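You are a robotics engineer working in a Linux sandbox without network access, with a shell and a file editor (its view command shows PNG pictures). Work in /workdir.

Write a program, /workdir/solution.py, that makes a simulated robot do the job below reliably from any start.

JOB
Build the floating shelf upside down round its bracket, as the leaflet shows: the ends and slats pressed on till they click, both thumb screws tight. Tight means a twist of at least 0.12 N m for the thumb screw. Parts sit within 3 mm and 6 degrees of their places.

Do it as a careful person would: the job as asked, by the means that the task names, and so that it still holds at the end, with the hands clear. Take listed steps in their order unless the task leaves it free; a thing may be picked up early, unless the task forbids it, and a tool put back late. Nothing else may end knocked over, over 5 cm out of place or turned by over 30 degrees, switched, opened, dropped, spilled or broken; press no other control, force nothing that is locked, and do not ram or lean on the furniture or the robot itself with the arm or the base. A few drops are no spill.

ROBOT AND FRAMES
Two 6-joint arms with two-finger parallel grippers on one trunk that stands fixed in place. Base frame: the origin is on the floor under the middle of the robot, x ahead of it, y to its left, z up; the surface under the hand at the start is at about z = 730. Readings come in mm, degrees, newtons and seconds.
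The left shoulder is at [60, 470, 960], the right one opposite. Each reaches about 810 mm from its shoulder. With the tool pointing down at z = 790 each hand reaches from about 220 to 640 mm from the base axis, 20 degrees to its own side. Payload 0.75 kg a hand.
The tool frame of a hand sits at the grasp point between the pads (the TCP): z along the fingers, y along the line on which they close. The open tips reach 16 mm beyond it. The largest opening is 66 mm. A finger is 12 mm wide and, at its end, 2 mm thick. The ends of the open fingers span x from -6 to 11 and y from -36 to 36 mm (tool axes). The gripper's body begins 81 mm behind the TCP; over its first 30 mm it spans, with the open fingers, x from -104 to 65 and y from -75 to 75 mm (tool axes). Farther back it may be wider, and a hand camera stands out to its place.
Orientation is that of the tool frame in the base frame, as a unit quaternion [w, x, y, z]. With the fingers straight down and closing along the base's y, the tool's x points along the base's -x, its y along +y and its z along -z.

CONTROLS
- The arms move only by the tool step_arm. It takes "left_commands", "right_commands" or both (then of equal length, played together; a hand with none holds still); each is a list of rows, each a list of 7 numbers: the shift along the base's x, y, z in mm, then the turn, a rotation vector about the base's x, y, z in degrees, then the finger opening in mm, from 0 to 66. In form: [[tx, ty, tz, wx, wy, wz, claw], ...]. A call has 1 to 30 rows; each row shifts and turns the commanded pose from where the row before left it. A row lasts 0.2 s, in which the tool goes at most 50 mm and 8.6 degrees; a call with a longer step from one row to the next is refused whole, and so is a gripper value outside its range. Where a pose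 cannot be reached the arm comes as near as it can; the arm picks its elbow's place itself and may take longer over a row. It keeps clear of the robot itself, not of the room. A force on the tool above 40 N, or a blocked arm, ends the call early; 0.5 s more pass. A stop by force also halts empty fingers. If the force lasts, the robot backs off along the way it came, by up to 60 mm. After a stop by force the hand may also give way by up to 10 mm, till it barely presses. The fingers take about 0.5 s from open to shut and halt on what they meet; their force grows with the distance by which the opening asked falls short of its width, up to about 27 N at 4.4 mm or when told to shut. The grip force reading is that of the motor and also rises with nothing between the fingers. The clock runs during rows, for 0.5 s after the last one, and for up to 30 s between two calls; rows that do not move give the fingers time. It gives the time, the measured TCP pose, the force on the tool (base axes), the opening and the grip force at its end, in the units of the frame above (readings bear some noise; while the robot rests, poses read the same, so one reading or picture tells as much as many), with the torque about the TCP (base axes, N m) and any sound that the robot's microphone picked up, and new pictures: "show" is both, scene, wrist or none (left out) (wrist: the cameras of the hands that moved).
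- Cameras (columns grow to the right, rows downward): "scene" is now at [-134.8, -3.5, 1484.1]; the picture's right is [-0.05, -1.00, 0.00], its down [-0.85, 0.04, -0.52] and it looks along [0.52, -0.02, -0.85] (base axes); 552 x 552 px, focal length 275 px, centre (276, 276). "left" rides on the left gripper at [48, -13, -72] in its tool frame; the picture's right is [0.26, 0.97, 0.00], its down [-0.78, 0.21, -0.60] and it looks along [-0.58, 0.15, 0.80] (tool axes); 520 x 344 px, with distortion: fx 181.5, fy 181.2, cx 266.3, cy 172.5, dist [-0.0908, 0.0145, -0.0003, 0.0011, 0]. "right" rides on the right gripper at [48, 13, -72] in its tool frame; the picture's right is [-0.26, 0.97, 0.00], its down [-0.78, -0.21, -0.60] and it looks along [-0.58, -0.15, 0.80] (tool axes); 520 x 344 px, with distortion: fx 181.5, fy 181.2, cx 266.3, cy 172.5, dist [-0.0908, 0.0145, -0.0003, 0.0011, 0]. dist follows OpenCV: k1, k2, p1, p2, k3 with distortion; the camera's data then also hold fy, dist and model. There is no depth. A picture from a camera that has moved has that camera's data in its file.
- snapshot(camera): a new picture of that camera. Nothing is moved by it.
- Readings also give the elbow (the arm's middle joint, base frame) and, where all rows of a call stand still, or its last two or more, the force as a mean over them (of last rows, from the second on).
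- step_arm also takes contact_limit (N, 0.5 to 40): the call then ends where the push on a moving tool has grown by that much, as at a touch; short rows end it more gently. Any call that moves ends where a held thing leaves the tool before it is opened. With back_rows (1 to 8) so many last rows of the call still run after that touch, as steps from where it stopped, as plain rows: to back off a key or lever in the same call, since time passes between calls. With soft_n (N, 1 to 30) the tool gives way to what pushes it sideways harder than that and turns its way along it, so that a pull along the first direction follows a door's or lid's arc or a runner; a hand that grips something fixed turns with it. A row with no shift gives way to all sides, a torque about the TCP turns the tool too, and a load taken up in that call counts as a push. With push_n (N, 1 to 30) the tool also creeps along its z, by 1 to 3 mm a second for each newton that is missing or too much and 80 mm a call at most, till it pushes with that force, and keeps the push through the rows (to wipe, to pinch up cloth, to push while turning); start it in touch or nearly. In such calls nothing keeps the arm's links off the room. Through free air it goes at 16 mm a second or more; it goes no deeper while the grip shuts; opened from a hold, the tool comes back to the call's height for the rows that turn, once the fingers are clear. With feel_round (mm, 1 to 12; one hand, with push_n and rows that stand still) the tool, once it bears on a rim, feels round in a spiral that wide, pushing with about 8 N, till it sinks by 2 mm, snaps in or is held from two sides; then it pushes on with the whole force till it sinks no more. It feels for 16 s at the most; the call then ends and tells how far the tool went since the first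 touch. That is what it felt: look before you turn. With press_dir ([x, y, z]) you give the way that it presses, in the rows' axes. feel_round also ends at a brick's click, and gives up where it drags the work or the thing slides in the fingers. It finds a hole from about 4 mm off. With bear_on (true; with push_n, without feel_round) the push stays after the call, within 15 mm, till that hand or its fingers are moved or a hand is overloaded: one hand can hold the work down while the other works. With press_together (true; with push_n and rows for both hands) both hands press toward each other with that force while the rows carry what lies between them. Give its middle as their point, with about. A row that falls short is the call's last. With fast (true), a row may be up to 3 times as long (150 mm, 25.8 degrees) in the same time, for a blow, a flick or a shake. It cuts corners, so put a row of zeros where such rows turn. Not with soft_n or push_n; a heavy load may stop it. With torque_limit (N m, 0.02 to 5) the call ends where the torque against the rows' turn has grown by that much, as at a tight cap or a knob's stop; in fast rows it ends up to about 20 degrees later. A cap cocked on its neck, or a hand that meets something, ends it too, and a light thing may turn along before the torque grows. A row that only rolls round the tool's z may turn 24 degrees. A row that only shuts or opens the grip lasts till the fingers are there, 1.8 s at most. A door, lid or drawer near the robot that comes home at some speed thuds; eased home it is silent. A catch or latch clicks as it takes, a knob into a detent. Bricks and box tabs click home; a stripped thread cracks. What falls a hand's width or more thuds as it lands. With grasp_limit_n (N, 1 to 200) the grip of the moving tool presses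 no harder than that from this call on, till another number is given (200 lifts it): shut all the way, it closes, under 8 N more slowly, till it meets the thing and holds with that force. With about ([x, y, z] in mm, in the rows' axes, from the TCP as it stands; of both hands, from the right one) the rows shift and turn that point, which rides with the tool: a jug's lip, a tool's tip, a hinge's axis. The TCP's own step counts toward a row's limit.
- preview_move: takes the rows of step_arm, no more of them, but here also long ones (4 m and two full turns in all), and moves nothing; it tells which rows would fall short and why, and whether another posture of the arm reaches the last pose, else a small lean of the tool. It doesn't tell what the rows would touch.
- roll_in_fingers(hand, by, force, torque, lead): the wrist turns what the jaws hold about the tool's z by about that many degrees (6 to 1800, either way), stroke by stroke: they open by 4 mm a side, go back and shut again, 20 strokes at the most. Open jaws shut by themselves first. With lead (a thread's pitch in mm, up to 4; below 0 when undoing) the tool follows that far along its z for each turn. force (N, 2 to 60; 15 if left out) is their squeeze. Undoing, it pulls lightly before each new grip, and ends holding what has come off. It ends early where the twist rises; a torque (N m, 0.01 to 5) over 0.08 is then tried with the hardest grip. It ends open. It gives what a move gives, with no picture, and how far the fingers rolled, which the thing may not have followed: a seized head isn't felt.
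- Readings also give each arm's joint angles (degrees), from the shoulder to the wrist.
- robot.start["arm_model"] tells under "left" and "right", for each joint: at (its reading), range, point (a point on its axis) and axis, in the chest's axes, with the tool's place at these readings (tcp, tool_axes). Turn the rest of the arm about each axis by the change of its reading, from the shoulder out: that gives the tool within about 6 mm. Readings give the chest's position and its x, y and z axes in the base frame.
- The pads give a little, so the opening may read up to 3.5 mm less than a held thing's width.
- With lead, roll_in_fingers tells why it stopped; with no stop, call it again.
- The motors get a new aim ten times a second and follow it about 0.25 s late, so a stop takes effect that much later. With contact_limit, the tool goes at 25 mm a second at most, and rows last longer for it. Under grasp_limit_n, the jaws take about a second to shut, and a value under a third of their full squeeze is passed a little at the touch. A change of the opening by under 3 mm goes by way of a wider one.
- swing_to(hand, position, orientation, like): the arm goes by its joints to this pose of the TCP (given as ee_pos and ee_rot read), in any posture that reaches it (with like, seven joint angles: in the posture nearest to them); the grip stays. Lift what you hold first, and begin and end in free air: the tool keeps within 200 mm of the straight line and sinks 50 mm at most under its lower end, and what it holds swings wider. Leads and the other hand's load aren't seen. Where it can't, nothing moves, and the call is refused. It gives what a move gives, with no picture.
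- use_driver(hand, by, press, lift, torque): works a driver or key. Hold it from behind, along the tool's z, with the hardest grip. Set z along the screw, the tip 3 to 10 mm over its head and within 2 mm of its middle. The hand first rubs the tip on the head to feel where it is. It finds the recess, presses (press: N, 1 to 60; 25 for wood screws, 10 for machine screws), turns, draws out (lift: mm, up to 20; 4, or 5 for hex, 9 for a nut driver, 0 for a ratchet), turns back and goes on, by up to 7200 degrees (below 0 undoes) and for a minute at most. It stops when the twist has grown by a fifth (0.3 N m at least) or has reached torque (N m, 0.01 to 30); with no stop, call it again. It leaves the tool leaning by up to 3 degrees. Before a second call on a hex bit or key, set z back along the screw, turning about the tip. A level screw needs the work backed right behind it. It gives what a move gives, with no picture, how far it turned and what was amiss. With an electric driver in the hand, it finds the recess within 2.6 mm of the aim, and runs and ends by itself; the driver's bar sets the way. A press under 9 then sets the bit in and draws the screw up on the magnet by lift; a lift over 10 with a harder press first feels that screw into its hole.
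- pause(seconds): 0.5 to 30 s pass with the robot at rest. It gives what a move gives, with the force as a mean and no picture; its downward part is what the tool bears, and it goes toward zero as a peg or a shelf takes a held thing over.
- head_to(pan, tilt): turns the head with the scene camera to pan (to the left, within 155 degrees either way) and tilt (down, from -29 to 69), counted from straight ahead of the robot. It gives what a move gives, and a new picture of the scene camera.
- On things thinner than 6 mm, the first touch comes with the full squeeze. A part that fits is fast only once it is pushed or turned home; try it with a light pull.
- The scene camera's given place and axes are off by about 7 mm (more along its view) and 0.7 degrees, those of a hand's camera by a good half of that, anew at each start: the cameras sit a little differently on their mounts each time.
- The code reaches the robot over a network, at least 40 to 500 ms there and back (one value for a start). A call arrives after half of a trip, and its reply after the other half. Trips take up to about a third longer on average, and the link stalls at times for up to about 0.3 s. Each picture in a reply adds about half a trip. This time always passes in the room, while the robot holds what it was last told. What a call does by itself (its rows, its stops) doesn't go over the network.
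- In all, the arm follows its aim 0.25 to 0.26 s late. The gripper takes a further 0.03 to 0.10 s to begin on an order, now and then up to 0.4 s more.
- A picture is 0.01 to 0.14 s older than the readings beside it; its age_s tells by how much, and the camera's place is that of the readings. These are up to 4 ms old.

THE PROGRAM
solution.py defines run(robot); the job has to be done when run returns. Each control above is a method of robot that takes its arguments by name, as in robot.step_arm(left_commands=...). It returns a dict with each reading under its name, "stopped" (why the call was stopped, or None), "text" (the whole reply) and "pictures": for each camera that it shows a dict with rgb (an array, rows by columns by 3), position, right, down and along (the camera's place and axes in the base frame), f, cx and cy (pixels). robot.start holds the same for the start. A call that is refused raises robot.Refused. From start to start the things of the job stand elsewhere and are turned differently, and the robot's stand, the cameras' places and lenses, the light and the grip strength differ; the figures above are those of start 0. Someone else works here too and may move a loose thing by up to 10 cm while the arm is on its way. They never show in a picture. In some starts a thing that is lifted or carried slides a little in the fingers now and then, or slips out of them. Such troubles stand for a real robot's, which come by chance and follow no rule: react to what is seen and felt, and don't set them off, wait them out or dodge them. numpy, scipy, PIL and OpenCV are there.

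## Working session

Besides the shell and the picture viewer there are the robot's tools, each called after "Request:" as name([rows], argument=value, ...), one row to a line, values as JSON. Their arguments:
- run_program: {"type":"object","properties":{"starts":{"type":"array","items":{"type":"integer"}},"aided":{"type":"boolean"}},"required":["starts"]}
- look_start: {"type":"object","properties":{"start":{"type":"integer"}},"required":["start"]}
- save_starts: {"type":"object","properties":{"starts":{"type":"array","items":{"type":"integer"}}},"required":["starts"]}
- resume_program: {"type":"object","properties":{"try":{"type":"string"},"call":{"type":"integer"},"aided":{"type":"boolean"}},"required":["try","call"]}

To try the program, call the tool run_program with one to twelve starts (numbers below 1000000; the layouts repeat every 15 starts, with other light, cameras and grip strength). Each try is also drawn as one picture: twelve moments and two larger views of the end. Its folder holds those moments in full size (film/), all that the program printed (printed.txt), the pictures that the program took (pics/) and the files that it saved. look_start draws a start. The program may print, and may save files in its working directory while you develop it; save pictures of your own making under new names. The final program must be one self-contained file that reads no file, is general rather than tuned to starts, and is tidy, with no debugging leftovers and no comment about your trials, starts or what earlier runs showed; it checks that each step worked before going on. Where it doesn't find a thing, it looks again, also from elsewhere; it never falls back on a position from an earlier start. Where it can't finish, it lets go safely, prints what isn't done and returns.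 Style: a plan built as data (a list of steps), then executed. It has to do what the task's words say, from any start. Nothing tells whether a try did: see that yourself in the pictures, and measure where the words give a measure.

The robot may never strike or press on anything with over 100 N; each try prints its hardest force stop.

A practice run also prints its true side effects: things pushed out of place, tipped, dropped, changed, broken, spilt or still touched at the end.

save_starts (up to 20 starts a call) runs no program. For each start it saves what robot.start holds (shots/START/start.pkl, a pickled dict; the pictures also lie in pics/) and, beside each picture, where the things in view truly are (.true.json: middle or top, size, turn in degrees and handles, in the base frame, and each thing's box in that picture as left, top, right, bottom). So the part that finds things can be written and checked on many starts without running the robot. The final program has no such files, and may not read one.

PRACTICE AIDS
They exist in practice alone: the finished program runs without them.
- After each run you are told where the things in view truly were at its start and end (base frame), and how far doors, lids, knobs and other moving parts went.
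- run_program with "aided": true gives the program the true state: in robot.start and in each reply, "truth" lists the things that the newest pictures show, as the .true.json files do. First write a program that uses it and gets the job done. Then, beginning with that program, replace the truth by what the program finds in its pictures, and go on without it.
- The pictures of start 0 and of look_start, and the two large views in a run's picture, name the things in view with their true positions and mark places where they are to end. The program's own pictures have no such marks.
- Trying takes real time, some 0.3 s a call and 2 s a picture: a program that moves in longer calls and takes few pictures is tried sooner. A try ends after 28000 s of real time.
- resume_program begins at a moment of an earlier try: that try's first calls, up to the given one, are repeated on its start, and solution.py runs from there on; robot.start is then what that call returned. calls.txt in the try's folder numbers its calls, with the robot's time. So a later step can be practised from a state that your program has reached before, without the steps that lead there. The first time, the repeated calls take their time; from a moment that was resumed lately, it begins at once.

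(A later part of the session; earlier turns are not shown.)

```bash
cd /workdir; cat src/i1_finding.py src/i2_looking.py
```

```text
# ---------------------------------------------------------------- finding things anywhere on the bench

BINS, NEAREST_X, OTHER_KIT_Y = 12, 212.0, -462.0
UPRIGHT, FLAT, HEADLONG = np.eye(4), turn(X, 90), turn(X, 180)
SCREW_LEANS = [UPRIGHT, HEADLONG] + [turn(Z, way) @ turn(Y, lean) for lean in (20, 42, 96, 120)
                                     for way in range(0, 360, 45)]
KNOB = np.array([0, 0, 25.5])
# How each part may rest, and on what heights.
RESTS = {
    PANEL: [(UPRIGHT, BOARD_Z)],
    BRACKET: [(UPRIGHT, BOARD_Z), (turn(Y, 4.9), BOARD_Z), (turn(Y, 4.9), TABLE_Z)],
    SLAT: [(UPRIGHT, BOARD_Z + 12), (UPRIGHT, BOARD_Z)],
    **{shape: list(itertools.product((UPRIGHT, FLAT), (BOARD_Z, TABLE_Z, BOARD_Z + 10))) for shape in (SPAR, END, RIB)},
}
RESTS[DRILLED] = RESTS[SLAT]
SHADES = {RIB: (0.85, 9), SPAR: (0.85, 9), END: (0, 0.65), SLAT: (0, 0.8), DRILLED: (0, 0.8)}


def resting(shape, face, level=0.0):
    """The pose of a shape that rests on a face, with its middle over the origin."""
    points = carry(face, shape.corners)
    low, high = points.min(0), points.max(0)
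    return shift(*-(low + high)[:2] / 2, level - low[2]) @ face


def upright_enough(shape, places):
    """The flat and wide parts are not taken to lie on their backs."""
    return tilt(places) < (181 if shape in (RIB, SPAR, END) else 105)


def top_marks(shape, place, count=56):
    """Points on a shape's upper level edges, and the headings of those edges."""
    points, steps = carry(place, shape.points), shape.steps @ place[:3, :3].T
    eye = carry(inverse(place), place[:3, 3] + (1, 2, 5000))
    keep = (abs(steps[:, 2]) < 0.3) & ~shape.hides(eye, carry(inverse(place), points + Z), 0.5)
    points, steps, owners = points[keep], steps[keep], shape.owners[keep]
    worth = np.cumsum(1 / (1 + np.bincount(owners)[owners] * EDGE_STEP / (2 * EDGE_WORTH)))
    chosen = np.searchsorted(worth, (np.arange(count) + 0.5) * worth[-1] / count)
    return points[chosen], np.degrees(np.arctan2(steps[chosen, 1], steps[chosen, 0]))


def stray_edges(view):
    """Which pixels are free of the fingers, and the edges in them that no known body accounts for."""
    free = np.ones(view.rgb.shape[:2], np.uint8)
    for finger in view.fingers:
        for hull in FINGER.hulls:
            outline_pixels = cv2.convexHull(view.pixels(carry(finger.pose, hull)).clip(-2000, 2000).astype(np.int32))
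            cv2.fillConvexPoly(free, outline_pixels, 0)
    free = cv2.erode(free, np.ones((7, 7), np.uint8))
    along_x, along_y, scale = view.slopes
    slopes = np.stack([along_x, along_y], -1) * scale[..., None, None]
    edges = cv2.Canny(*np.int16(1000 * np.moveaxis(slopes, -1, 0)), 12, 24, L2gradient=True) * free
    for marks in gather([view], None, 1, 3):
        for pixel in marks.pixels.round().astype(int):
            cv2.circle(edges, tuple(pixel), 2, 0, -1)
    rows, columns = np.nonzero(edges)
    slopes, pixels = slopes[rows, columns], np.c_[columns, rows]
    normals = unit(slopes[np.arange(len(slopes)), norm(slopes).argmax(1)])
    contrast = (slopes ** 2).sum((1, 2))
    return free, view.rays(pixels), view.rays(pixels + normals[:, ::-1] * (-1, 1)), contrast / (contrast + 0.045 ** 2)


def edge_cells(here, near, strength, size):
    """A grid that holds, for each heading, the edges that run from some places toward places near them."""
    cells, found = here.round().astype(int), np.zeros((*size, BINS), np.float32)
    inside = ((cells >= 0) & (cells < size)).all(1)
    headings = np.arctan2(*(near - here).T[::-1])[inside] / np.pi * BINS
    for rounded in (np.floor, np.ceil):
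        np.maximum.at(found, (*cells[inside].T, rounded(headings).astype(int) % BINS), strength[inside])
    return cv2.dilate(found, np.ones((3, 3), np.uint8))


def against_clutter(cells):
    """How far the edges of a grid stand out from those round them, with the heading as the first axis."""
    return np.ascontiguousarray(np.moveaxis(cv2.GaussianBlur(cells, (0, 0), 0.7) - 0.7 * cv2.blur(cells, (15, 15)), 2, 0))


class Traces:
    """The stray edges of a view, on a picture without distortion."""

    SIZE, LENS = np.array([700, 460]), np.array([[180, 0, 350], [0, 180, 230], [0, 0, 1.0]])

    def __init__(self, view, rays, beside, strength):
        self.eye, self.lens = view.pose[:3, 3], self.LENS @ view.pose[:3, :3].T
        here, near = ((r @ self.lens.T)[:, :2] / (r @ self.lens[2])[:, None] for r in (rays, beside))
        self.field = against_clutter(edge_cells(here, near, strength, self.SIZE))
        self.field[:, [0, -1]] = self.field[:, :, [0, -1]] = 0
        canvas = np.zeros(self.SIZE[::-1], np.uint8)
        canvas[tuple(here[strength > 0.15].round().clip(0, self.SIZE - 1).astype(int).T[::-1])] = 1
        ends = cv2.HoughLinesP(canvas, 1, np.radians(0.5), 15, minLineLength=20, maxLineGap=5)
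        ends = np.zeros((0, 2, 2)) if ends is None else ends.reshape(-1, 2, 2)
        self.segments = np.dstack([ends, np.ones((len(ends), 2))]) @ np.linalg.inv(self.lens).T

    def score(self, points, steps):
        """How strongly an edge runs along each step, at each point."""
        (x, y, z), (dx, dy, dz) = (np.moveaxis(np.float32(a) @ np.float32(self.lens.T), -1, 0)
                                   for a in (points - np.float32(self.eye), steps))
        x, y = x / np.maximum(z, 1), y / np.maximum(z, 1)
        ways = (np.arctan2(dy - y * dz, dx - x * dz) * (BINS / np.pi) + (BINS + 0.5)).astype(np.int32) % BINS
        return self.field[ways, *((a + 0.5).clip(0, size - 1).astype(np.int32) for a, size in zip((x, y), self.SIZE))]


class Chart:
    """What some views show, laid out on level planes over an area (x0, x1, y0, y1)."""

    def __init__(self, views, area, step):
        self.views, self.step, self.layers = views, step, {}
        self.grid = np.stack(np.meshgrid(np.arange(*area[:2], step), np.arange(*area[2:], step), indexing="ij"), -1)
        self.edges = [stray_edges(view) for view in views]

    def lay_out(self, view, image, z):
        points = carry(inverse(view.pose), np.dstack([self.grid, np.full(self.grid.shape[:2], z)]))
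        pixels = np.where(points[..., 2:] > 0.3 * norm(points)[..., None], view.project(points), -9)
        return cv2.remap(image.astype(np.float32), pixels.astype(np.float32), None, cv2.INTER_LINEAR)

    def worth(self, z):
        """How much each view counts at each place: nothing behind the fingers, and little far away."""
        result = [self.lay_out(view, free, z) / (1 + (norm(self.grid - view.pose[:2, 3]) / (view.pose[2, 3] - z)) ** 4)
                  for view, (free, *_) in zip(self.views, self.edges)]
        return result / (sum(result) + 0.3 * np.max(result, 0) + 0.05)

    def weights(self):
        return self.worth(BOARD_Z + 20)

    def layer(self, z):
        """For each heading, how well the views agree that an edge runs at this height."""
        z = 3 * round(z / 3)
        if z not in self.layers:
            total = np.zeros((*self.grid.shape[:2], BINS), np.float32)
            for view, weight, (_, rays, beside, strength) in zip(self.views, self.weights, self.edges):
                eye = view.pose[:3, 3]
                here, near = [eye[:2] + r[:, :2] * (z - eye[2]) / np.minimum(r[:, 2:], -0.01) for r in (rays, beside)]
                here, near = (here - self.grid[0, 0]) / self.step, (near - self.grid[0, 0]) / self.step
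                total += edge_cells(here, near, strength, total.shape[:2]) * weight[..., None]
            self.layers[z] = against_clutter(total)
        return self.layers[z]

    def peaks(self, scores, count):
        tops = (scores == cv2.dilate(scores, np.ones((7, 7), np.uint8))) & (scores > 0)
        return [tuple(cell) for cell in np.argwhere(tops)[np.argsort(-scores[tops])[:count]]]

    def matches(self, shape, place, angles, allowed, count):
        """The best scores and poses for a shape that is turned about the vertical and shifted."""
        points, headings = top_marks(shape, place)
        layers, size = [self.layer(z) for z in points[:, 2]], np.array(allowed.shape)
        best, turned = np.zeros(size, np.float32), np.zeros(size)
        first, last = np.argwhere(allowed).min(0), np.argwhere(allowed).max(0) + 1
        for angle in angles:
            total = np.zeros(size, np.float32)
            offsets = (carry(turn(Z, angle), points)[:, :2] / self.step).round().astype(int)
            lows, highs = np.maximum(-offsets, first), np.minimum(size - offsets, last)
            ways = ((headings + angle) / 180 * BINS).round().astype(int) % BINS
            for layer, way, (i, j), (a, b), (c, d) in zip(layers, ways, offsets.tolist(), lows.tolist(), highs.tolist()):
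                if c > a and d > b:
                    total[a:c, b:d] += layer[way, a + i:c + i, b + j:d + j]
            turned[total > best] = angle
            np.maximum(best, total, out=best)
        best *= allowed / np.float32(len(points))
        return [(best[cell], shift(*self.grid[cell]) @ turn(Z, turned[cell]) @ place) for cell in self.peaks(best, count)]

    def traces(self):
        return [Traces(view, *edges[1:]) for view, edges in zip(self.views, self.edges)]

    def traces_near(self, point):
        return sorted(self.traces, key=lambda traces: norm(traces.eye - point))[:4]

    def lines(self):
        """The ends of the straight stray edges on which the views agree best, at any slope."""
        heights, shares, found = np.arange(TABLE_Z + 3, TABLE_Z + 110, 3), np.linspace(0, 1, 12)[:, None], []
        for own in self.traces:
            for rays in own.segments[(own.segments[..., 2] < -0.2 * norm(own.segments)).all(1)]:
                first, last = (own.eye + ray * ((heights - own.eye[2]) / ray[2])[:, None] for ray in rays)
                spans, middle = (last - first[:, None]).reshape(-1, 1, 3), (first[8] + last[8]) / 2
                if (middle[:2] > self.grid[0, 0]).all() and (middle[:2] < self.grid[-1, -1]).all():
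                    points = np.repeat(first, len(last), 0)[:, None] + spans * shares
                    scores = sum(other.score(points, spans).mean(1) for other in self.traces_near(middle) if other is not own)
                    scores *= abs(unit(spans[:, 0])[:, 2]) < 0.8
                    best = scores.argmax()
                    found.append((scores[best] * min(norm(spans[best, 0]), 90) ** 0.5, points[best, [0, -1]]))
        lines = []
        for _, ends in sorted(found, key=lambda line: -line[0]):
            if len(lines) < 16 and all(norm(np.cross(ends - a, unit(b - a))).max() > 4 for a, b in lines):
                lines.append(ends)
        return lines

    def rate(self, shape, places):
        """How well the stray edges bear out a shape in each of a stack of poses."""
        worth = np.cumsum(1 / (1 + np.bincount(shape.owners)[shape.owners] * EDGE_STEP / (2 * EDGE_WORTH)))
        chosen, axes = np.searchsorted(worth, (np.arange(64) + 0.5) * worth[-1] / 64), np.float32(places).transpose(0, 2, 1)
        points = np.float32(shape.points[chosen]) @ axes[:, :3, :3] + axes[:, None, 3, :3]
        steps, near = np.float32(shape.steps[chosen]) @ axes[:, :3, :3], self.traces_near(points[0].mean(0))
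        return sum(traces.score(points, steps).mean(1) for traces in near) / len(near) * (points[..., 2].min(1) > TABLE_Z - 4)

    def tumbled(self, shape, count):
        """The best scores and poses, at any tilt, for a shape that has a long edge along one of the lines."""
        random, found, axis = np.random.default_rng(0), [], np.eye(3)[np.argmax(shape.high - shape.low)]
        spots = shape.points[(norm(shape.edges[:, 1] - shape.edges[:, 0])[shape.owners] > 30) & (abs(shape.steps @ axis) > 1)]
        jolts = np.r_[np.full(3, 1.2), np.where(axis, 3, 200 / np.ptp(shape.corners @ axis))]
        for first, last in self.lines:
            senses = Rotation.concatenate([Rotation.align_vectors(way, axis)[0] for way in (last - first, first - last)])
            turns = senses[np.arange(10000) % 2] * Rotation.from_rotvec(np.outer(random.uniform(0, 2 * np.pi, 10000), axis))
            places = poses(turns, (first + last) / 2 - turns.apply(random.choice(spots, len(turns))))
            for size in (1.5, 1.5, 1, 1, 0.5):
                places = places[np.argsort(-self.rate(shape, places) * upright_enough(shape, places))[:30]]
                steps = random.normal(size=(900, 6)) * jolts * size
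                places = np.r_[places, np.repeat(places, 30, 0) @ poses(Rotation.from_rotvec(steps[:, 3:], True), steps[:, :3])]
            found.append((self.rate(shape, places[:1])[0], places[0]))
        return sorted(found, key=lambda match: -match[0])[:count]

    def brass(self, count):
        """The best scores and places for a brass knob."""
        heights, found = np.arange(TABLE_Z + 6, TABLE_Z + 80, 6), []
        red, green, blue = np.moveaxis(np.log([cv2.GaussianBlur(view.rgb.astype(np.float32), (0, 0), 1) + 8
                                               for view in self.views]), 3, 0)
        for z in heights:
            total = 0
            for view, tint, weight in zip(self.views, 1.8 * green - blue - 0.8 * red, self.worth(z)):
                tint = cv2.GaussianBlur(self.lay_out(view, tint, z), (0, 0), 4 / self.step)
                spots = cv2.morphologyEx(tint, cv2.MORPH_TOPHAT, np.ones((int(34 / self.step) | 1,) * 2, np.uint8))
                round_it = np.zeros((int(44 / self.step) | 1,) * 2, np.uint8)
                cv2.circle(round_it, (len(round_it) // 2,) * 2, len(round_it) // 2, 1)
                total = total + weight * np.minimum(spots, tint - cv2.dilate(tint, round_it)).clip(0, 0.3)
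            found.append(total)
        best, level = np.max(found, 0).astype(np.float32), np.argmax(found, 0)
        best[level == len(heights) - 1] = 0
        return [(best[cell], np.r_[self.grid[cell], heights[level[cell]]]) for cell in self.peaks(best, count)]


def floor_under(bench, spots):
    """The height of the table, the board or the panel under each of some spots."""
    result = np.full(spots.shape[:-1], TABLE_Z)
    for body, top in ((bench.board, 0), (bench.panel, 10)):
        local = carry(inverse(body.pose), np.concatenate([spots, result[..., None]], -1))
        result[(abs(local[..., :2]) < body.shape.high[:2]).all(-1) & body.found] = BOARD_Z + top
    return result


def overlap(part, others):
    """The share of a part's outline that lies well inside other things. A screw may stand in a hole."""
    points = carry(part.pose, part.shape.points[part.shape.points[:, 2] > (20 if part.shape is SCREW else -1)])
    inside = [other.shape.clearance(carry(inverse(other.pose), points)) < -2.5 for other in others]
    near = [other.shape not in (BOARD, PANEL, BRACKET) and norm(other.middle - part.middle) < 12 for other in others]
    return max(np.any([points[:, 2] < TABLE_Z - 4, *inside], 0).mean(), any(near))


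def nearest_views(views, part, count=5):
    points = carry(part.pose, part.shape.points[::9]) * (1, 1, 0) + (part.middle[2] + 22) * Z
    seeing = [view for view in views if view.sees(points, border=12).mean() > 0.3]
    return sorted(seeing, key=lambda view: norm(view.pose[:3, 3] - part.middle))[:count]


def try_out(views, part, spread):
    """Fits a part that the views do not yet hold, and tells how well they bear it out."""
    views = [copy.copy(view) for view in views]
    for view in views:
        view.bodies = [*view.bodies, part]
    Fit(views, [part], {part.link: part.level_spread(*spread)}).seek(rounds=4, tries=400).refine()
    share, count = agreement(views, part)
    return share * count / (count + 8)


def wrong_shade(views, part):
    """By how much a part's upper side, against the whole picture, is too light or too dark for its kind."""
    top = max((carry(part.pose, hull) for hull in part.shape.hulls), key=lambda hull: np.ptp(hull, axis=0).max())
    points, ratios = (top + 2 * top.mean(0)) / 3, []
    for view in views:
        columns, rows = view.pixels(points).round().clip(0, view.size - 1).astype(int).T
        ratios.append(np.median(view.rgb[rows, columns].mean(1)) / np.percentile(view.rgb.mean(2), 70))
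    return abs(np.median(ratios) - np.clip(np.median(ratios), *SHADES.get(part.shape, (0, 9))))


def guesses(bench, chart, kind):
    """Fitted poses that a missing part may have in a chart, as parts, each with its score."""
    shape, count, floor = kind.shape, len(bench.missing(kind.name)), floor_under(bench, chart.grid)
    matches, found = [], []
    for face, level in RESTS[shape]:
        allowed = (abs(floor - level) < (13 if level > BOARD_Z + 10 else 1)) & (chart.grid[..., 0] > NEAREST_X)
        if allowed.any():
            whole_turn = face is FLAT or shape in (BRACKET, PANEL)
            angles = range(0, 360 if whole_turn else 180, 2 if np.ptp(shape.corners) > 200 else 4)
            matches += chart.matches(shape, resting(shape, face, level), angles, allowed, count + 2)
    for match, place in sorted(matches, key=lambda match: -match[0])[:2 * count + 2]:
        part = Part(kind.name, shape, place)
        views = nearest_views(chart.views, part)
        if views:
            at_rest, place = try_out(views, part, (2, 2)), part.pose
            free = try_out(views, part, (1, 1, 2.5, 3))
            if free < at_rest + 0.1 or part.middle[2] < carry(place, shape.corners)[:, 2].mean() + 4:
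                part.put(place)
            score = (at_rest + free) / 2 + match - 0.4 - wrong_shade(views, part) + 0.1 * (shape is DRILLED)
            found.append((score, part))
            NOTE(kind.name, match, part.middle, at_rest, free, wrong_shade(views, part), score, tilt(part.pose))
    return found


def enough(bench):
    """The score at which a part counts as found. It is lower after searches in vain."""
    return max(0.5 - 0.04 * bench.searches, 0.38)


def chart_of(bench, views, area):
    """A chart of what the views show besides the things that are known."""
    for view in views:
        view.bodies = [body for body in bench.bodies if not isinstance(body.on, Arm)] + view.fingers
    return Chart(views, area, 2.5)


def find_parts(bench, views, area):
    """Takes up the missing parts that the views show well, and gives names and places that are in doubt."""
    doubts = []
    for shapes in ((PANEL,), (BRACKET, DRILLED, SLAT, SPAR), (END, RIB)):
        kinds = {part.name: part for part in bench.missing() if part.shape in shapes}
        chart = chart_of(bench, views, area) if kinds else None
        found = [guess for kind in kinds.values() for guess in guesses(bench, chart, kind)]
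        for score, guess in sorted(found, key=lambda guess: -guess[0]):
            if bench.missing(guess.name) and overlap(guess, bench.bodies) < 0.1:
                if score > (0.35 if guess.shape is PANEL else enough(bench)):
                    bench.missing(guess.name)[0].put(guess.pose)
                    say('found', guess.name, score, guess.middle, tilt(guess.pose))
                elif score > 0.25:
                    doubts.append((guess.name, guess.middle))
    if bench.missing("thumb screw"):
        doubts += [("thumb screw", knob) for knob in knobs(bench, chart_of(bench, views, area))[:6]]
    return doubts


def knobs(bench, chart):
    """The places of brass things that are neither a known screw nor a bush, the likeliest first."""
    known = [carry(part.pose, KNOB) for part in bench.parts if part.shape is SCREW]
    known += [carry(part.pose, (x, 0, 6)) for part in bench.parts if part.shape is DRILLED and not part.fast for x in ARMS]
    return [knob for tint, knob in chart.brass(12) if carry(inverse(bench.board.pose), knob)[1] > OTHER_KIT_Y
            and tint > 0.05 and all(norm((knob - place)[:2]) > 16 for place in known)]


def find_screw(bench, views, point):
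    """Takes up a screw that some close views show near a point, whichever way it leans."""
    for knob in knobs(bench, chart_of(bench, views, around(point, 60)))[:1]:
        trials = [Part("thumb screw", SCREW, shift(*knob) @ lean @ shift(*-KNOB)) for lean in SCREW_LEANS]
        trials = [trial for trial in trials if carry(trial.pose, SCREW.corners)[:, 2].min() > TABLE_Z - 8]
        scores = [try_out(views, trial, (2, 8, 2.5, 8)) - overlap(trial, bench.bodies) for trial in trials]
        for k in np.argsort(scores)[-4:]:
            scores[k] = try_out(views, trials[k], (1, 4, 1.5, 4)) - overlap(trials[k], bench.bodies)
        say('screw', knob, [(round(scores[k], 2), int(tilt(trials[k].pose))) for k in np.argsort(scores)[::-1][:6]])
        if max(scores, default=0) > enough(bench):
            bench.missing("thumb screw")[0].put(trials[np.argmax(scores)].pose)


def around(point, reach):
    return np.add.outer(point[:2], (-reach, reach)).ravel()
# ---------------------------------------------------------------- where to look from

STATIONS = [*itertools.product((-170, 160), (-300, -90, 140, 340), [20]), *((-10, y, 20) for y in range(-390, 420, 200))]
SURVEYED = (-250, 260, -440, 470, 0, 0)


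def look_from(bench, arm, point, dislike, distance=200.0, slope=50.0, ahead=48.0):
    """Takes a hand to where its camera sees a point, and tells whether the arm reaches any such place.

    Dislike gives a cost for each level direction of view. The line of sight falls at about that slope,
    and lies that many degrees ahead of the fingers.
    """
    azimuths, slopes = np.array(list(itertools.product(range(0, 360, 15), range(40, 100, 10)))).T
    tools = np.array([turn(Z, a) @ turn(Y, s + ahead - 90) @ DOWN for a, s in zip(azimuths, slopes)])
    tools[:, :3, 3] = point - tools[:, :3, :3] @ (arm.mount.value[:3, 3] + distance * rotation_of(-ahead * Y) @ Z)
    directions = np.c_[np.cos(np.radians(azimuths)), np.sin(np.radians(azimuths)), 0 * azimuths]
    costs = (0.3 * strain(arm, tools) + dislike(directions) + ((slopes - slope) / 25) ** 2
             + np.nan_to_num(norm(arm.joints_for(tools) - arm.joints)) / 200)
    for k in np.argsort(costs)[:np.isfinite(costs).sum()]:
        points = carry(tools[k], OPEN_HAND)
        if room(bench, points) > 20 and points[:, 2].min() > BOARD_Z + 55:
            park(bench, arm.other)
            arm.opening = FULL_OPENING
            travel(bench, arm, tools[k], 15)
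            return True
    return False


def not_along(direction):
    """Dislikes looking along a direction."""
    return lambda directions: 4 * (directions @ direction) ** 2


def toward(direction):
    """Likes looking in a direction."""
    return lambda directions: -3 * directions @ direction


def arm_near(bench, point):
    return bench.left if point[1] > 0 else bench.right


def find_board(bench):
    """Finds the board and the panel with the head's camera, which is turned elsewhere if it fails."""
    board, panel = bench.board, bench.panel
    board.found = False
    for arm in bench.arms:
        park(bench, arm)
        arm.pin_command()
    if panel.found:
        bench.left.call("head_to", pan=bench.random.uniform(-20, 20), tilt=bench.random.uniform(50, 65))
    picture = bench.robot.snapshot(camera="scene")["pictures"]["scene"]
    view = View(picture, [Link(camera_reading(picture))], [])
    chart = Chart([view], (150, 900, -800, 800), 4)
    anywhere = np.ones(chart.grid.shape[:2], bool)
    panel.put(chart.matches(PANEL, shift(z=BOARD_Z), range(0, 360, 2), anywhere, 1)[0][1])
    under = (abs(chart.grid - panel.pose[:2, 3]) < (150, 250)).all(-1)
    board.put(chart.matches(STOCKED, shift(z=BOARD_Z), range(-25, 26), under, 1)[0][1])
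    view.bodies = [Body(STOCKED, board.chain), panel]
    Fit([view], None, {body.link: (4, 4, 0, 0, 0, 1) for body in (board, panel)}).seek().refine()
    say('scene', board.pose[:3, 3], heading(board.pose), panel.pose[:3, 3], agreement([view], panel))
    if agreement([view], panel)[0] < 0.5:
        raise Trouble("the head's camera does not show the panel")


def calibrate(bench, arm):
    """Has a hand find its camera's place, and then its own from three pictures of the panel."""
    side, shots, board, panel = SIDES[arm.hand], [], bench.board, bench.panel
    for way, aside in ((-side * Y, 60), (unit(X - side * Y), 130), (X, 60)):
        point = carry(panel.pose, (-40, aside * side, 0)) + bench.random.uniform(-15, 15, 3)
        if look_from(bench, arm, point, toward(way), 250, 60, 30):
            if not shots:
                bench.calibrate_camera(arm)
            shots.append((arm.joints, arm.link, bench.view(arm)))
    before = board.link.value, panel.link.value
    for order in itertools.permutations(shots):
        arm.forget()
        board.link.value, panel.link.value = before
        for arm.joints, arm.link, view in order:
            arm.link.value = arm.true_pose(arm.joints)
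            bench.look(arm, {board: board.level_spread(3, 0.7)}, view)
        arm.read(arm.reply)
        if min((agreement([view], panel)[0] for *_, view in shots), default=0) > 0.55:
            return
    raise Trouble(f"the {arm.hand} hand's pictures do not fit the panel")


def get_bearings(bench):
    """Finds the board and the panel, and how wrong each arm's readings are."""
    find_board(bench)
    for arm in bench.arms:
        calibrate(bench, arm)
    bench.surveyed = True


def overview(bench):
    """Pictures from above the whole board, never twice from the same places."""
    views, stations = [], carry(bench.board.pose, STATIONS + bench.random.uniform(-20, 20, np.shape(STATIONS)))
    for arm in sorted(bench.arms, key=lambda arm: abs(arm.pose[1, 3])):
        points = [point for point in stations if arm_near(bench, point) is arm]
        while points:
            point = points.pop(np.argmin(norm(points - arm.pose[:3, 3])))
            if look_from(bench, arm, point, not_along(Y), 260, 75, 15):
                views.append(bench.look(arm))
    return views


def close_ups(bench, point, distance):
    """Pictures of a point from three sides."""
    arm, ways = arm_near(bench, point), ring(0, 0, 0, 1, 3) @ rotation_of(Z * bench.random.uniform(0, 120))
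    return [bench.look(arm) for way in ways if look_from(bench, arm, point, toward(way), distance, 55, 27)]


def search(bench, views, area):
    """Takes up the missing parts that some views show, after a closer look where they leave a doubt."""
    for name, point in find_parts(bench, views, area) if views else ():
        if bench.missing(name) and all(norm(part.middle - point) > 20 for part in bench.loose(name)):
            views = close_ups(bench, point, 180 if name == "thumb screw" else 230)
            if views and name == "thumb screw":
                find_screw(bench, views, point)
            elif views:
                find_parts(bench, views, around(point, 220))


def find_missing(bench):
    """Looks for each missing part round the place where it was last seen, and then all over the bench."""
    for part in bench.missing():
        if not part.found and part.pose[:3, 3].any():
            point = np.r_[part.middle[:2], BOARD_Z + 15]
            search(bench, close_ups(bench, point, 270), around(point, 260))
    if bench.missing():
        points = carry(bench.board.pose, corners(SURVEYED))
        search(bench, overview(bench), np.c_[points.min(0), points.max(0)][:2].ravel())
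    bench.searches = bench.searches + 1 if bench.missing() else 0
    if bench.missing():
        raise Trouble("not found: " + ", ".join(part.name for part in bench.missing()))
```

```bash
cd /workdir; cat src/j_handling.py src/m_plan.py
```

```text
# ---------------------------------------------------------------- taking, carrying and leaving parts

EASY_LEG, DETOUR_COST = 7.0, 1.5


def outward(arm, place):
    """The level direction from an arm's shoulder to a pose. Joints have the least play that way."""
    return unit((place[:3, 3] - shoulder(arm.hand)) * (1, 1, 0))


def load(arm, force, point):
    """The force and torque at the tool that make a force at some point."""
    return np.r_[force, np.cross(point - arm.pose[:3, 3], force)]


def tool_for(arm, place):
    return place @ inverse(arm.held.link.value)


def holds(arm, width):
    return abs(arm.width + 1.2 - width) < min(2.5, width / 2)


def take_hold(arm, part, grasp, refuge):
    part.put(part.pose, arm)
    arm.held, part.grasp, part.refuge = part, grasp, refuge
    part.square_to_pads()


def pick(bench, arm, part, grasp):
    """Shuts the fingers on a part, after a look from the side and two on the way down."""
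    park(bench, arm.other)
    look_from(bench, arm, part.middle, not_along(part.length))
    bench.check(arm, part, 3)
    away = Z - 0.2 * outward(arm, part.pose)
    travel(bench, arm, moved(part.pose @ grasp.pose, 65 * away), 12)
    bench.check(arm, part, 0.7)
    arm.opening = opening_for(bench, part.pose @ grasp.pose, grasp.width, part, part)[0]
    arm.glide(moved(part.pose @ grasp.pose, 30 * Z + 2 * away), rest=1)
    bench.check(arm, part, 0.5)
    target = part.pose @ grasp.pose
    for height in (18, 6, 0):
        arm.glide(moved(target, height * Z), 5)
    arm.go(target, grasp.within, 4, tries=6)
    say('at', part.name, gap(target, arm.pose))
    arm.grip(0)
    if not holds(arm, grasp.width):
        let_go(bench, arm)
        raise Trouble(f"the fingers missed the {part.name}")
    take_hold(arm, part, grasp, part.pose)


def let_go(bench, arm, on=None):
    """Opens the fingers no wider than they need, draws them off, and only then opens them wide."""
    part, arm.held = arm.held, None
    if part:
        part.put(part.pose, on)
    arm.grip(opening_for(bench, arm.pose, arm.width + 1.2, part, part)[0] if part else arm.width + 10)
    arm.glide(moved(arm.pose, 45 * Z), 6)
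    arm.grip(FULL_OPENING)


def lift(bench, arm):
    arm.glide(moved(arm.pose, 60 * Z), 8, rest=1)
    bench.look(arm)


def hand_over(bench, taker, grasp, place, refuge):
    """Has the other hand hold its part at a pose in the air, and takes it from there."""
    giver, part = taker.other, taker.other.held
    travel(bench, giver, tool_for(giver, place), 8)
    bench.look(giver)
    taker.opening = FULL_OPENING
    travel(bench, taker, part.pose @ grasp.pose @ shift(z=-STAND_OFF), 12)
    for back, size in ((70, 4), (35, 2), (18, 1.2)):
        taker.glide(part.pose @ grasp.pose @ shift(z=-back), 8, rest=1)
        view = bench.look(taker, {part: seen_from(grasp.pose @ PINCH, np.repeat([size, 0.6 * size], 3))})
        taker.opening = min(grasp.width + 16, FULL_OPENING) if back < 70 else FULL_OPENING
    if agreement([view], part)[0] < 0.4:
        raise Trouble(f"the {part.name} is not seen well in the {giver.hand} hand")
    target = part.pose @ grasp.pose
    taker.glide(target, 4)
    taker.go(target, 2, 4)
    say('at', part.name, gap(target, taker.pose))
    taker.grip(0)
    if not holds(taker, grasp.width):
        raise Trouble(f"the {taker.hand} hand missed the {part.name}")
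    giver.held = None
    take_hold(taker, part, grasp, refuge)
    giver.grip(opening_for(bench, giver.pose, giver.width + 1.2, part, part)[0])
    giver.glide(giver.pose @ shift(z=-STAND_OFF), 8)
    park(bench, giver)
    bench.look(taker)


def set_out(bench, leg):
    """Gets a part off the bench and into the hand of a leg."""
    part, arm, grasp, bench.leg = leg.start.part, leg.arm, leg.grasp, leg
    say('LEG', part.name, leg.cost, arm.hand, type(leg.start).__name__, gap(np.eye(4), grasp.pose).round(), leg.goal.place[:3, 3], heading(leg.goal.place))
    if isinstance(leg.start, Passing):
        _, given, place = leg.start.ways[bench.arms.index(arm), GRASPS[part.shape].index(grasp)]
        pick(bench, arm.other, part, given)
        lift(bench, arm.other)
        hand_over(bench, arm, grasp, place, leg.goal.place)
    else:
        pick(bench, arm, part, grasp)
        lift(bench, arm)


def put_down(bench, arm, place):
    """Sets the held part down lightly, and looks where it has come to lie."""
    part, away = arm.held, Z - 0.15 * outward(arm, place)
    if part.shape is SCREW and stand_screw(bench, arm, place):
        return
    travel(bench, arm, tool_for(arm, moved(place, 50 * away)), 12)
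    for height in (25, 10, 3):
        bench.look(arm)
        arm.glide(tool_for(arm, moved(place, height * away)), 5)
    for _ in range(3):
        height = part.pose[2, 3] - place[2, 3]
        arm.through([tool_for(arm, moved(place, height * Z))] * 2, push=load(arm, -2 * Z, part.middle))
        if part.pose[2, 3] - place[2, 3] > height - 0.8:
            break
    aside = (part.pose - place)[:3, 3] * (1, 1, 0)
    let_go(bench, arm)
    part.put(moved(place, aside))
    bench.check(arm, part, 1.8)


def starts_of(bench, part):
    """The ways to get hold of a part: as it lies, or else by way of the other hand."""
    start = Stop(bench, part, part.pose)
    yield start
    yield Passing(start)


def in_zone(part, zone):
    return any(body.shape.clearance(carry(inverse(body.pose) @ part.pose, part.shape.points)).min() < 0 for body in zone)


def carry_off(bench, part, zone):
    """Takes a part to a free spot outside a zone, which is a list of bodies."""
    leg = next((leg for start in starts_of(bench, part) if (leg := best_detour(start, zone)).arm), None)
    if leg is None:
        raise Trouble(f"there is no other place for the {part.name}")
    set_out(bench, leg)
    put_down(bench, leg.arm, leg.goal.place)


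def clear(bench, zone, parts):
    for part in parts:
        if in_zone(part, zone):
            carry_off(bench, part, zone)


def make_room(bench, part):
    """Carries off the loose things that keep the hands from a part. Tells whether there were any."""
    alone, others = Stop(bench, part, part.pose), [other for other in bench.loose() if other is not part]
    alone.apart = alone.apart + others
    for _, grasp in sorted(ranked(alone, 0) + ranked(alone, 1), key=lambda choice: choice[0])[:10]:
        zone = [Body(HAND_ZONE, [Link(part.pose @ grasp.pose)])]
        if any(in_zone(other, zone) for other in others):
            clear(bench, zone, others)
            return True
    return False


def best_route(bench, parts, goals):
    """The first leg of the best way to one of some stops: straight, by a free spot, or from hand to hand."""
    for starts in zip(*[starts_of(bench, part) for part in parts]):
        leg = Leg(np.inf)
        if isinstance(starts[0], Stop) or parts[0].shape is SCREW:
            for start, goal in itertools.product(starts, goals):
                leg = cheapest([leg, best_leg(start, goal, leg.cost)])
        if leg.cost > EASY_LEG:
            detour = cheapest(best_detour(start, [], goals) for start in starts)
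            leg = cheapest([leg, detour._replace(cost=detour.cost + DETOUR_COST)])
        if leg.arm:
            return leg
    return Leg(np.inf)


def fetch(bench, name, seat, lift_by=0.0):
    """Gets a loose part into a hand that reaches its seat. Gives the arm, and the seat turned to suit."""
    for _ in range(5):
        parts = bench.loose(name)
        seats, zone = alike(parts[0].shape, seat), [Body(parts[0].shape.surround(8), [bench.panel.link, Link(seat)])]
        clear(bench, zone, [part for part in bench.loose() if part.name != name])
        first = [part for part in parts if in_zone(part, zone)] or [part for part in parts if tilt(part.pose) > 60]
        for group in (first[:1], parts):
            goals = [Stop(bench, (group or parts)[0], bench.panel.pose @ each, 1, lift_by) for each in seats]
            if (leg := best_route(bench, group, goals)).arm:
                break
        else:
            if any(make_room(bench, part) for part in parts):
                continue
            raise Trouble(f"no hand can bring the {name} to its place")
        set_out(bench, leg)
        if leg.goal in goals:
            return leg.arm, seats[goals.index(leg.goal)]
        put_down(bench, leg.arm, leg.goal.place)
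    raise Trouble(f"the {name} did not get to its place")


def drag(bench, target):
    """Slides the panel over the board toward a pose."""
    panel = bench.panel
    leg = best_leg(Stop(bench, panel, panel.pose), Stop(bench, panel, target, lift=80))
    if leg.arm is None:
        raise Trouble("no hand can slide the panel")
    arm, height, bench.leg = leg.arm, panel.pose[2, 3], leg
    pick(bench, arm, panel, leg.grasp)
    goal = tool_for(arm, target)
    goal[2, 3] = arm.pose[2, 3]
    arm.glide(goal, 5, rest=2)
    arm.glide(moved(goal, (goal - arm.pose)[:3, 3] * (0.7, 0.7, 0)), 2, rest=2)
    let_go(bench, arm)
    panel.put(shift(*panel.pose[:2, 3], height) @ turn(Z, heading(panel.pose)))
    bench.check(arm, panel, 3)
# ---------------------------------------------------------------- the plan

PANEL_X, TRIES = 16.0, 6


def reach_cost(bench, place):
    """How hard the work is for the arms with the panel in a pose."""
    total, bush_costs = 0, []
    for step in PLAN:
        if step.act is fit:
            part = next(part for part in bench.kit if part.name == step.name)
            costs = np.array([Stop(bench, part, place @ seat, 1).costs for seat in alike(part.shape, step.seat)])
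            costs += [grasp.cost for grasp in GRASPS[part.shape]]
            if step.how is seat_slat:
                costs += Stop(bench, part, part.pose).costs
            total += min(costs.min(), 40)
            bush_costs += [costs.min((0, 2)).sum()] * (part.shape is SCREW)
        elif step.act is tighten:
            tools = np.array(alike(SCREW, place @ step.seat @ shift(z=20) @ DOWN))
            total += 2 * min(strain(arm, tools).min() for arm in bench.arms)
    return total + min(bush_costs)


def lane_to(bench, target, part):
    """What must be free of a part for the panel to slide to a pose, and for the hands to work there."""
    margin = {END: 16, SCREW: 16, BRACKET: 1}.get(part.shape, 4)
    return [Body(PANEL.surround(margin), [Link(between(bench.panel.pose, target, share))]) for share in (0, 0.5, 1)]


def panel_target(bench):
    """Where on the board the panel is best reached, with the fewest things in its way."""
    options = [bench.board.pose @ shift(PANEL_X, y) for y in range(-30, 61, 5)]
    costs = [reach_cost(bench, place) + 1.5 * sum(in_zone(part, lane_to(bench, place, part)) for part in bench.loose())
             for place in options]
    say('targets', np.round(costs, 1))
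    return options[np.argmin(costs)]


def perched(bench):
    """The thumb screws that hang on the edge of their block, from where they may fall and roll out of reach."""
    block, holes = Body(Shape(FITTINGS[:1]).surround(2), bench.board.chain), carry(bench.board.pose, BLOCK_HOLES)
    return [part for part in bench.loose("thumb screw") if tilt(part.pose) < 30 and in_zone(part, [block])
            and norm((holes - part.middle)[:, :2]).min() > 6]


def screws_are_safe(bench, step):
    return bench.tries[step.what] > 1 or not perched(bench)


def panel_is_near(bench, _):
    if bench.target is None:
        return False
    begun = any(part.seat is not None for part in bench.kit)
    miss = gap(bench.target, bench.panel.pose)
    return any(part.shape is SLAT and part.fast for part in bench.kit) or (
        norm(miss[:2]) < (18 if begun else 9) and abs(miss[5]) < (8 if begun else 4))


def bring_panel(bench, _):
    if bench.target is None:
        bench.target = panel_target(bench)
    for part in bench.loose():
        clear(bench, lane_to(bench, bench.target, part), [part])
    drag(bench, bench.target)


def fit(bench, step):
    """Brings a part to its seat and seats it."""
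    arm, seat = fetch(bench, step.name, step.seat, step.lift)
    job = Seating(bench, arm, seat)
    step.how(job)
    job.part.link.value, job.part.seat = job.seat, step.seat


def is_fitted(bench, step):
    return bench.part_in(step.seat) is not None


def is_tight(bench, step):
    return is_fitted(bench, step) and bench.part_in(step.seat).fast


Step = collections.namedtuple("Step", "what act done name seat how lift", defaults=(None, None, None, 0.0))
ACROSS = turn(Z, 90)
BUSHES = {"right": shift(-32, ARMS[0], 48), "left": shift(-32, ARMS[1], 48)}
PLAN = [
    Step("find the board and the panel", lambda bench, _: get_bearings(bench), lambda bench, _: bench.surveyed),
    Step("find the parts", lambda bench, _: find_missing(bench), lambda bench, _: not bench.missing()),
    Step("stand the thumb screws safely", lambda bench, _: carry_off(bench, perched(bench)[0], []), screws_are_safe),
    Step("slide the panel within reach of both hands", bring_panel, panel_is_near),
    *[Step(f"set the {side} rib in its groove", fit, is_fitted, "rib", shift(-4, y, 5), seat_rib)
      for side, y in zip(("right", "middle", "left"), GROOVES)],
    Step("set the spar across the ribs", fit, is_fitted, "spar", shift(-4, 0, 10) @ ACROSS, seat_spar),
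    *[Step(f"press the {side} end on", fit, is_fitted, "end", shift(-4, y, 10), seat_end)
      for side, y in zip(("right", "left"), DOWELS)],
    Step("slide the bracket through the spar", fit, is_fitted, "bracket", shift(-8.5, 0, 10.3), seat_bracket),
    *[Step(f"press the {name} on", fit, is_fitted, name, shift(x, 0, 42) @ ACROSS, seat_slat, 7.0)
      for name, x in (("plain slat", 24), ("drilled slat", -32))],
    *[step for side, seat in BUSHES.items() for step in (
        Step(f"put the {side} thumb screw in", fit, is_fitted, "thumb screw", seat, seat_screw, -THREAD_START),
        Step(f"tighten the {side} thumb screw", tighten, is_tight, "thumb screw", seat))],
]


def free_hand(bench, arm):
    """Gets a hand empty and clear after some trouble. A part that it still holds is put back."""
    part = arm.held
    arm.send([], rest=3)
    if part and not holds(arm, part.grasp.width):
        arm.held = None
        part.lose()
    if arm.held and part is not bench.panel and part.refuge is not None:
        refuge, part.refuge = part.refuge, None
        if arm.pose[2, 3] < BOARD_Z + 100:
            lift(bench, arm)
        put_down(bench, arm, refuge)
    elif arm.pose[2, 3] < BOARD_Z + 90 or arm.held:
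        let_go(bench, arm)


def recover(bench):
    """Frees the hands. One that has come up to the other's part draws back first."""
    for arm in sorted(bench.arms, key=lambda arm: arm.held is not None):
        for _ in range(3):
            try:
                if not arm.held and norm((arm.pose - arm.other.pose)[:3, 3]) < 2 * STAND_OFF:
                    arm.grip(arm.width + 16)
                    arm.glide(arm.pose @ shift(z=-STAND_OFF / 2), 8)
                    park(bench, arm)
                free_hand(bench, arm)
                arm.opening = FULL_OPENING
                park(bench, arm)
                arm.pin_command()
                break
            except Exception as trouble:
                print("While freeing a hand:", trouble)
                say('TROUBLE2', trouble, '' if isinstance(trouble, Trouble) else traceback.format_exc())


def next_step(bench):
    for part in bench.loose():
        if part.absences > 1:
            say('ABSENT', part.name)
            part.lose()
    return next((step for step in PLAN if not step.done(bench, step)), None)


def run(robot):
    bench = Bench(robot)
    tries = bench.tries
    for _ in range(4 * len(PLAN)):
        step, bench.leg = next_step(bench), None
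        if step is None or tries[step.what] == TRIES:
            break
        say('STEP', step.what)
        try:
            step.act(bench, step)
            tries[step.what] = 0 if step.done(bench, step) else tries[step.what] + 1
        except Exception as trouble:
            print(f"Could not {step.what}: {trouble}")
            say('TROUBLE', step.what, trouble, '' if isinstance(trouble, Trouble) else traceback.format_exc())
            tries[step.what] += 1
            bench.failed_legs += [bench.leg] if bench.leg else []
            recover(bench)
    for arm in bench.arms:
        try:
            park(bench, arm)
        except Trouble as trouble:
            print("While clearing the hands:", trouble)
    undone = [step.what for step in PLAN if not step.done(bench, step)]
    print("Not done: " + "; ".join(undone) if undone else "The shelf is built, and both thumb screws are tight.")
```

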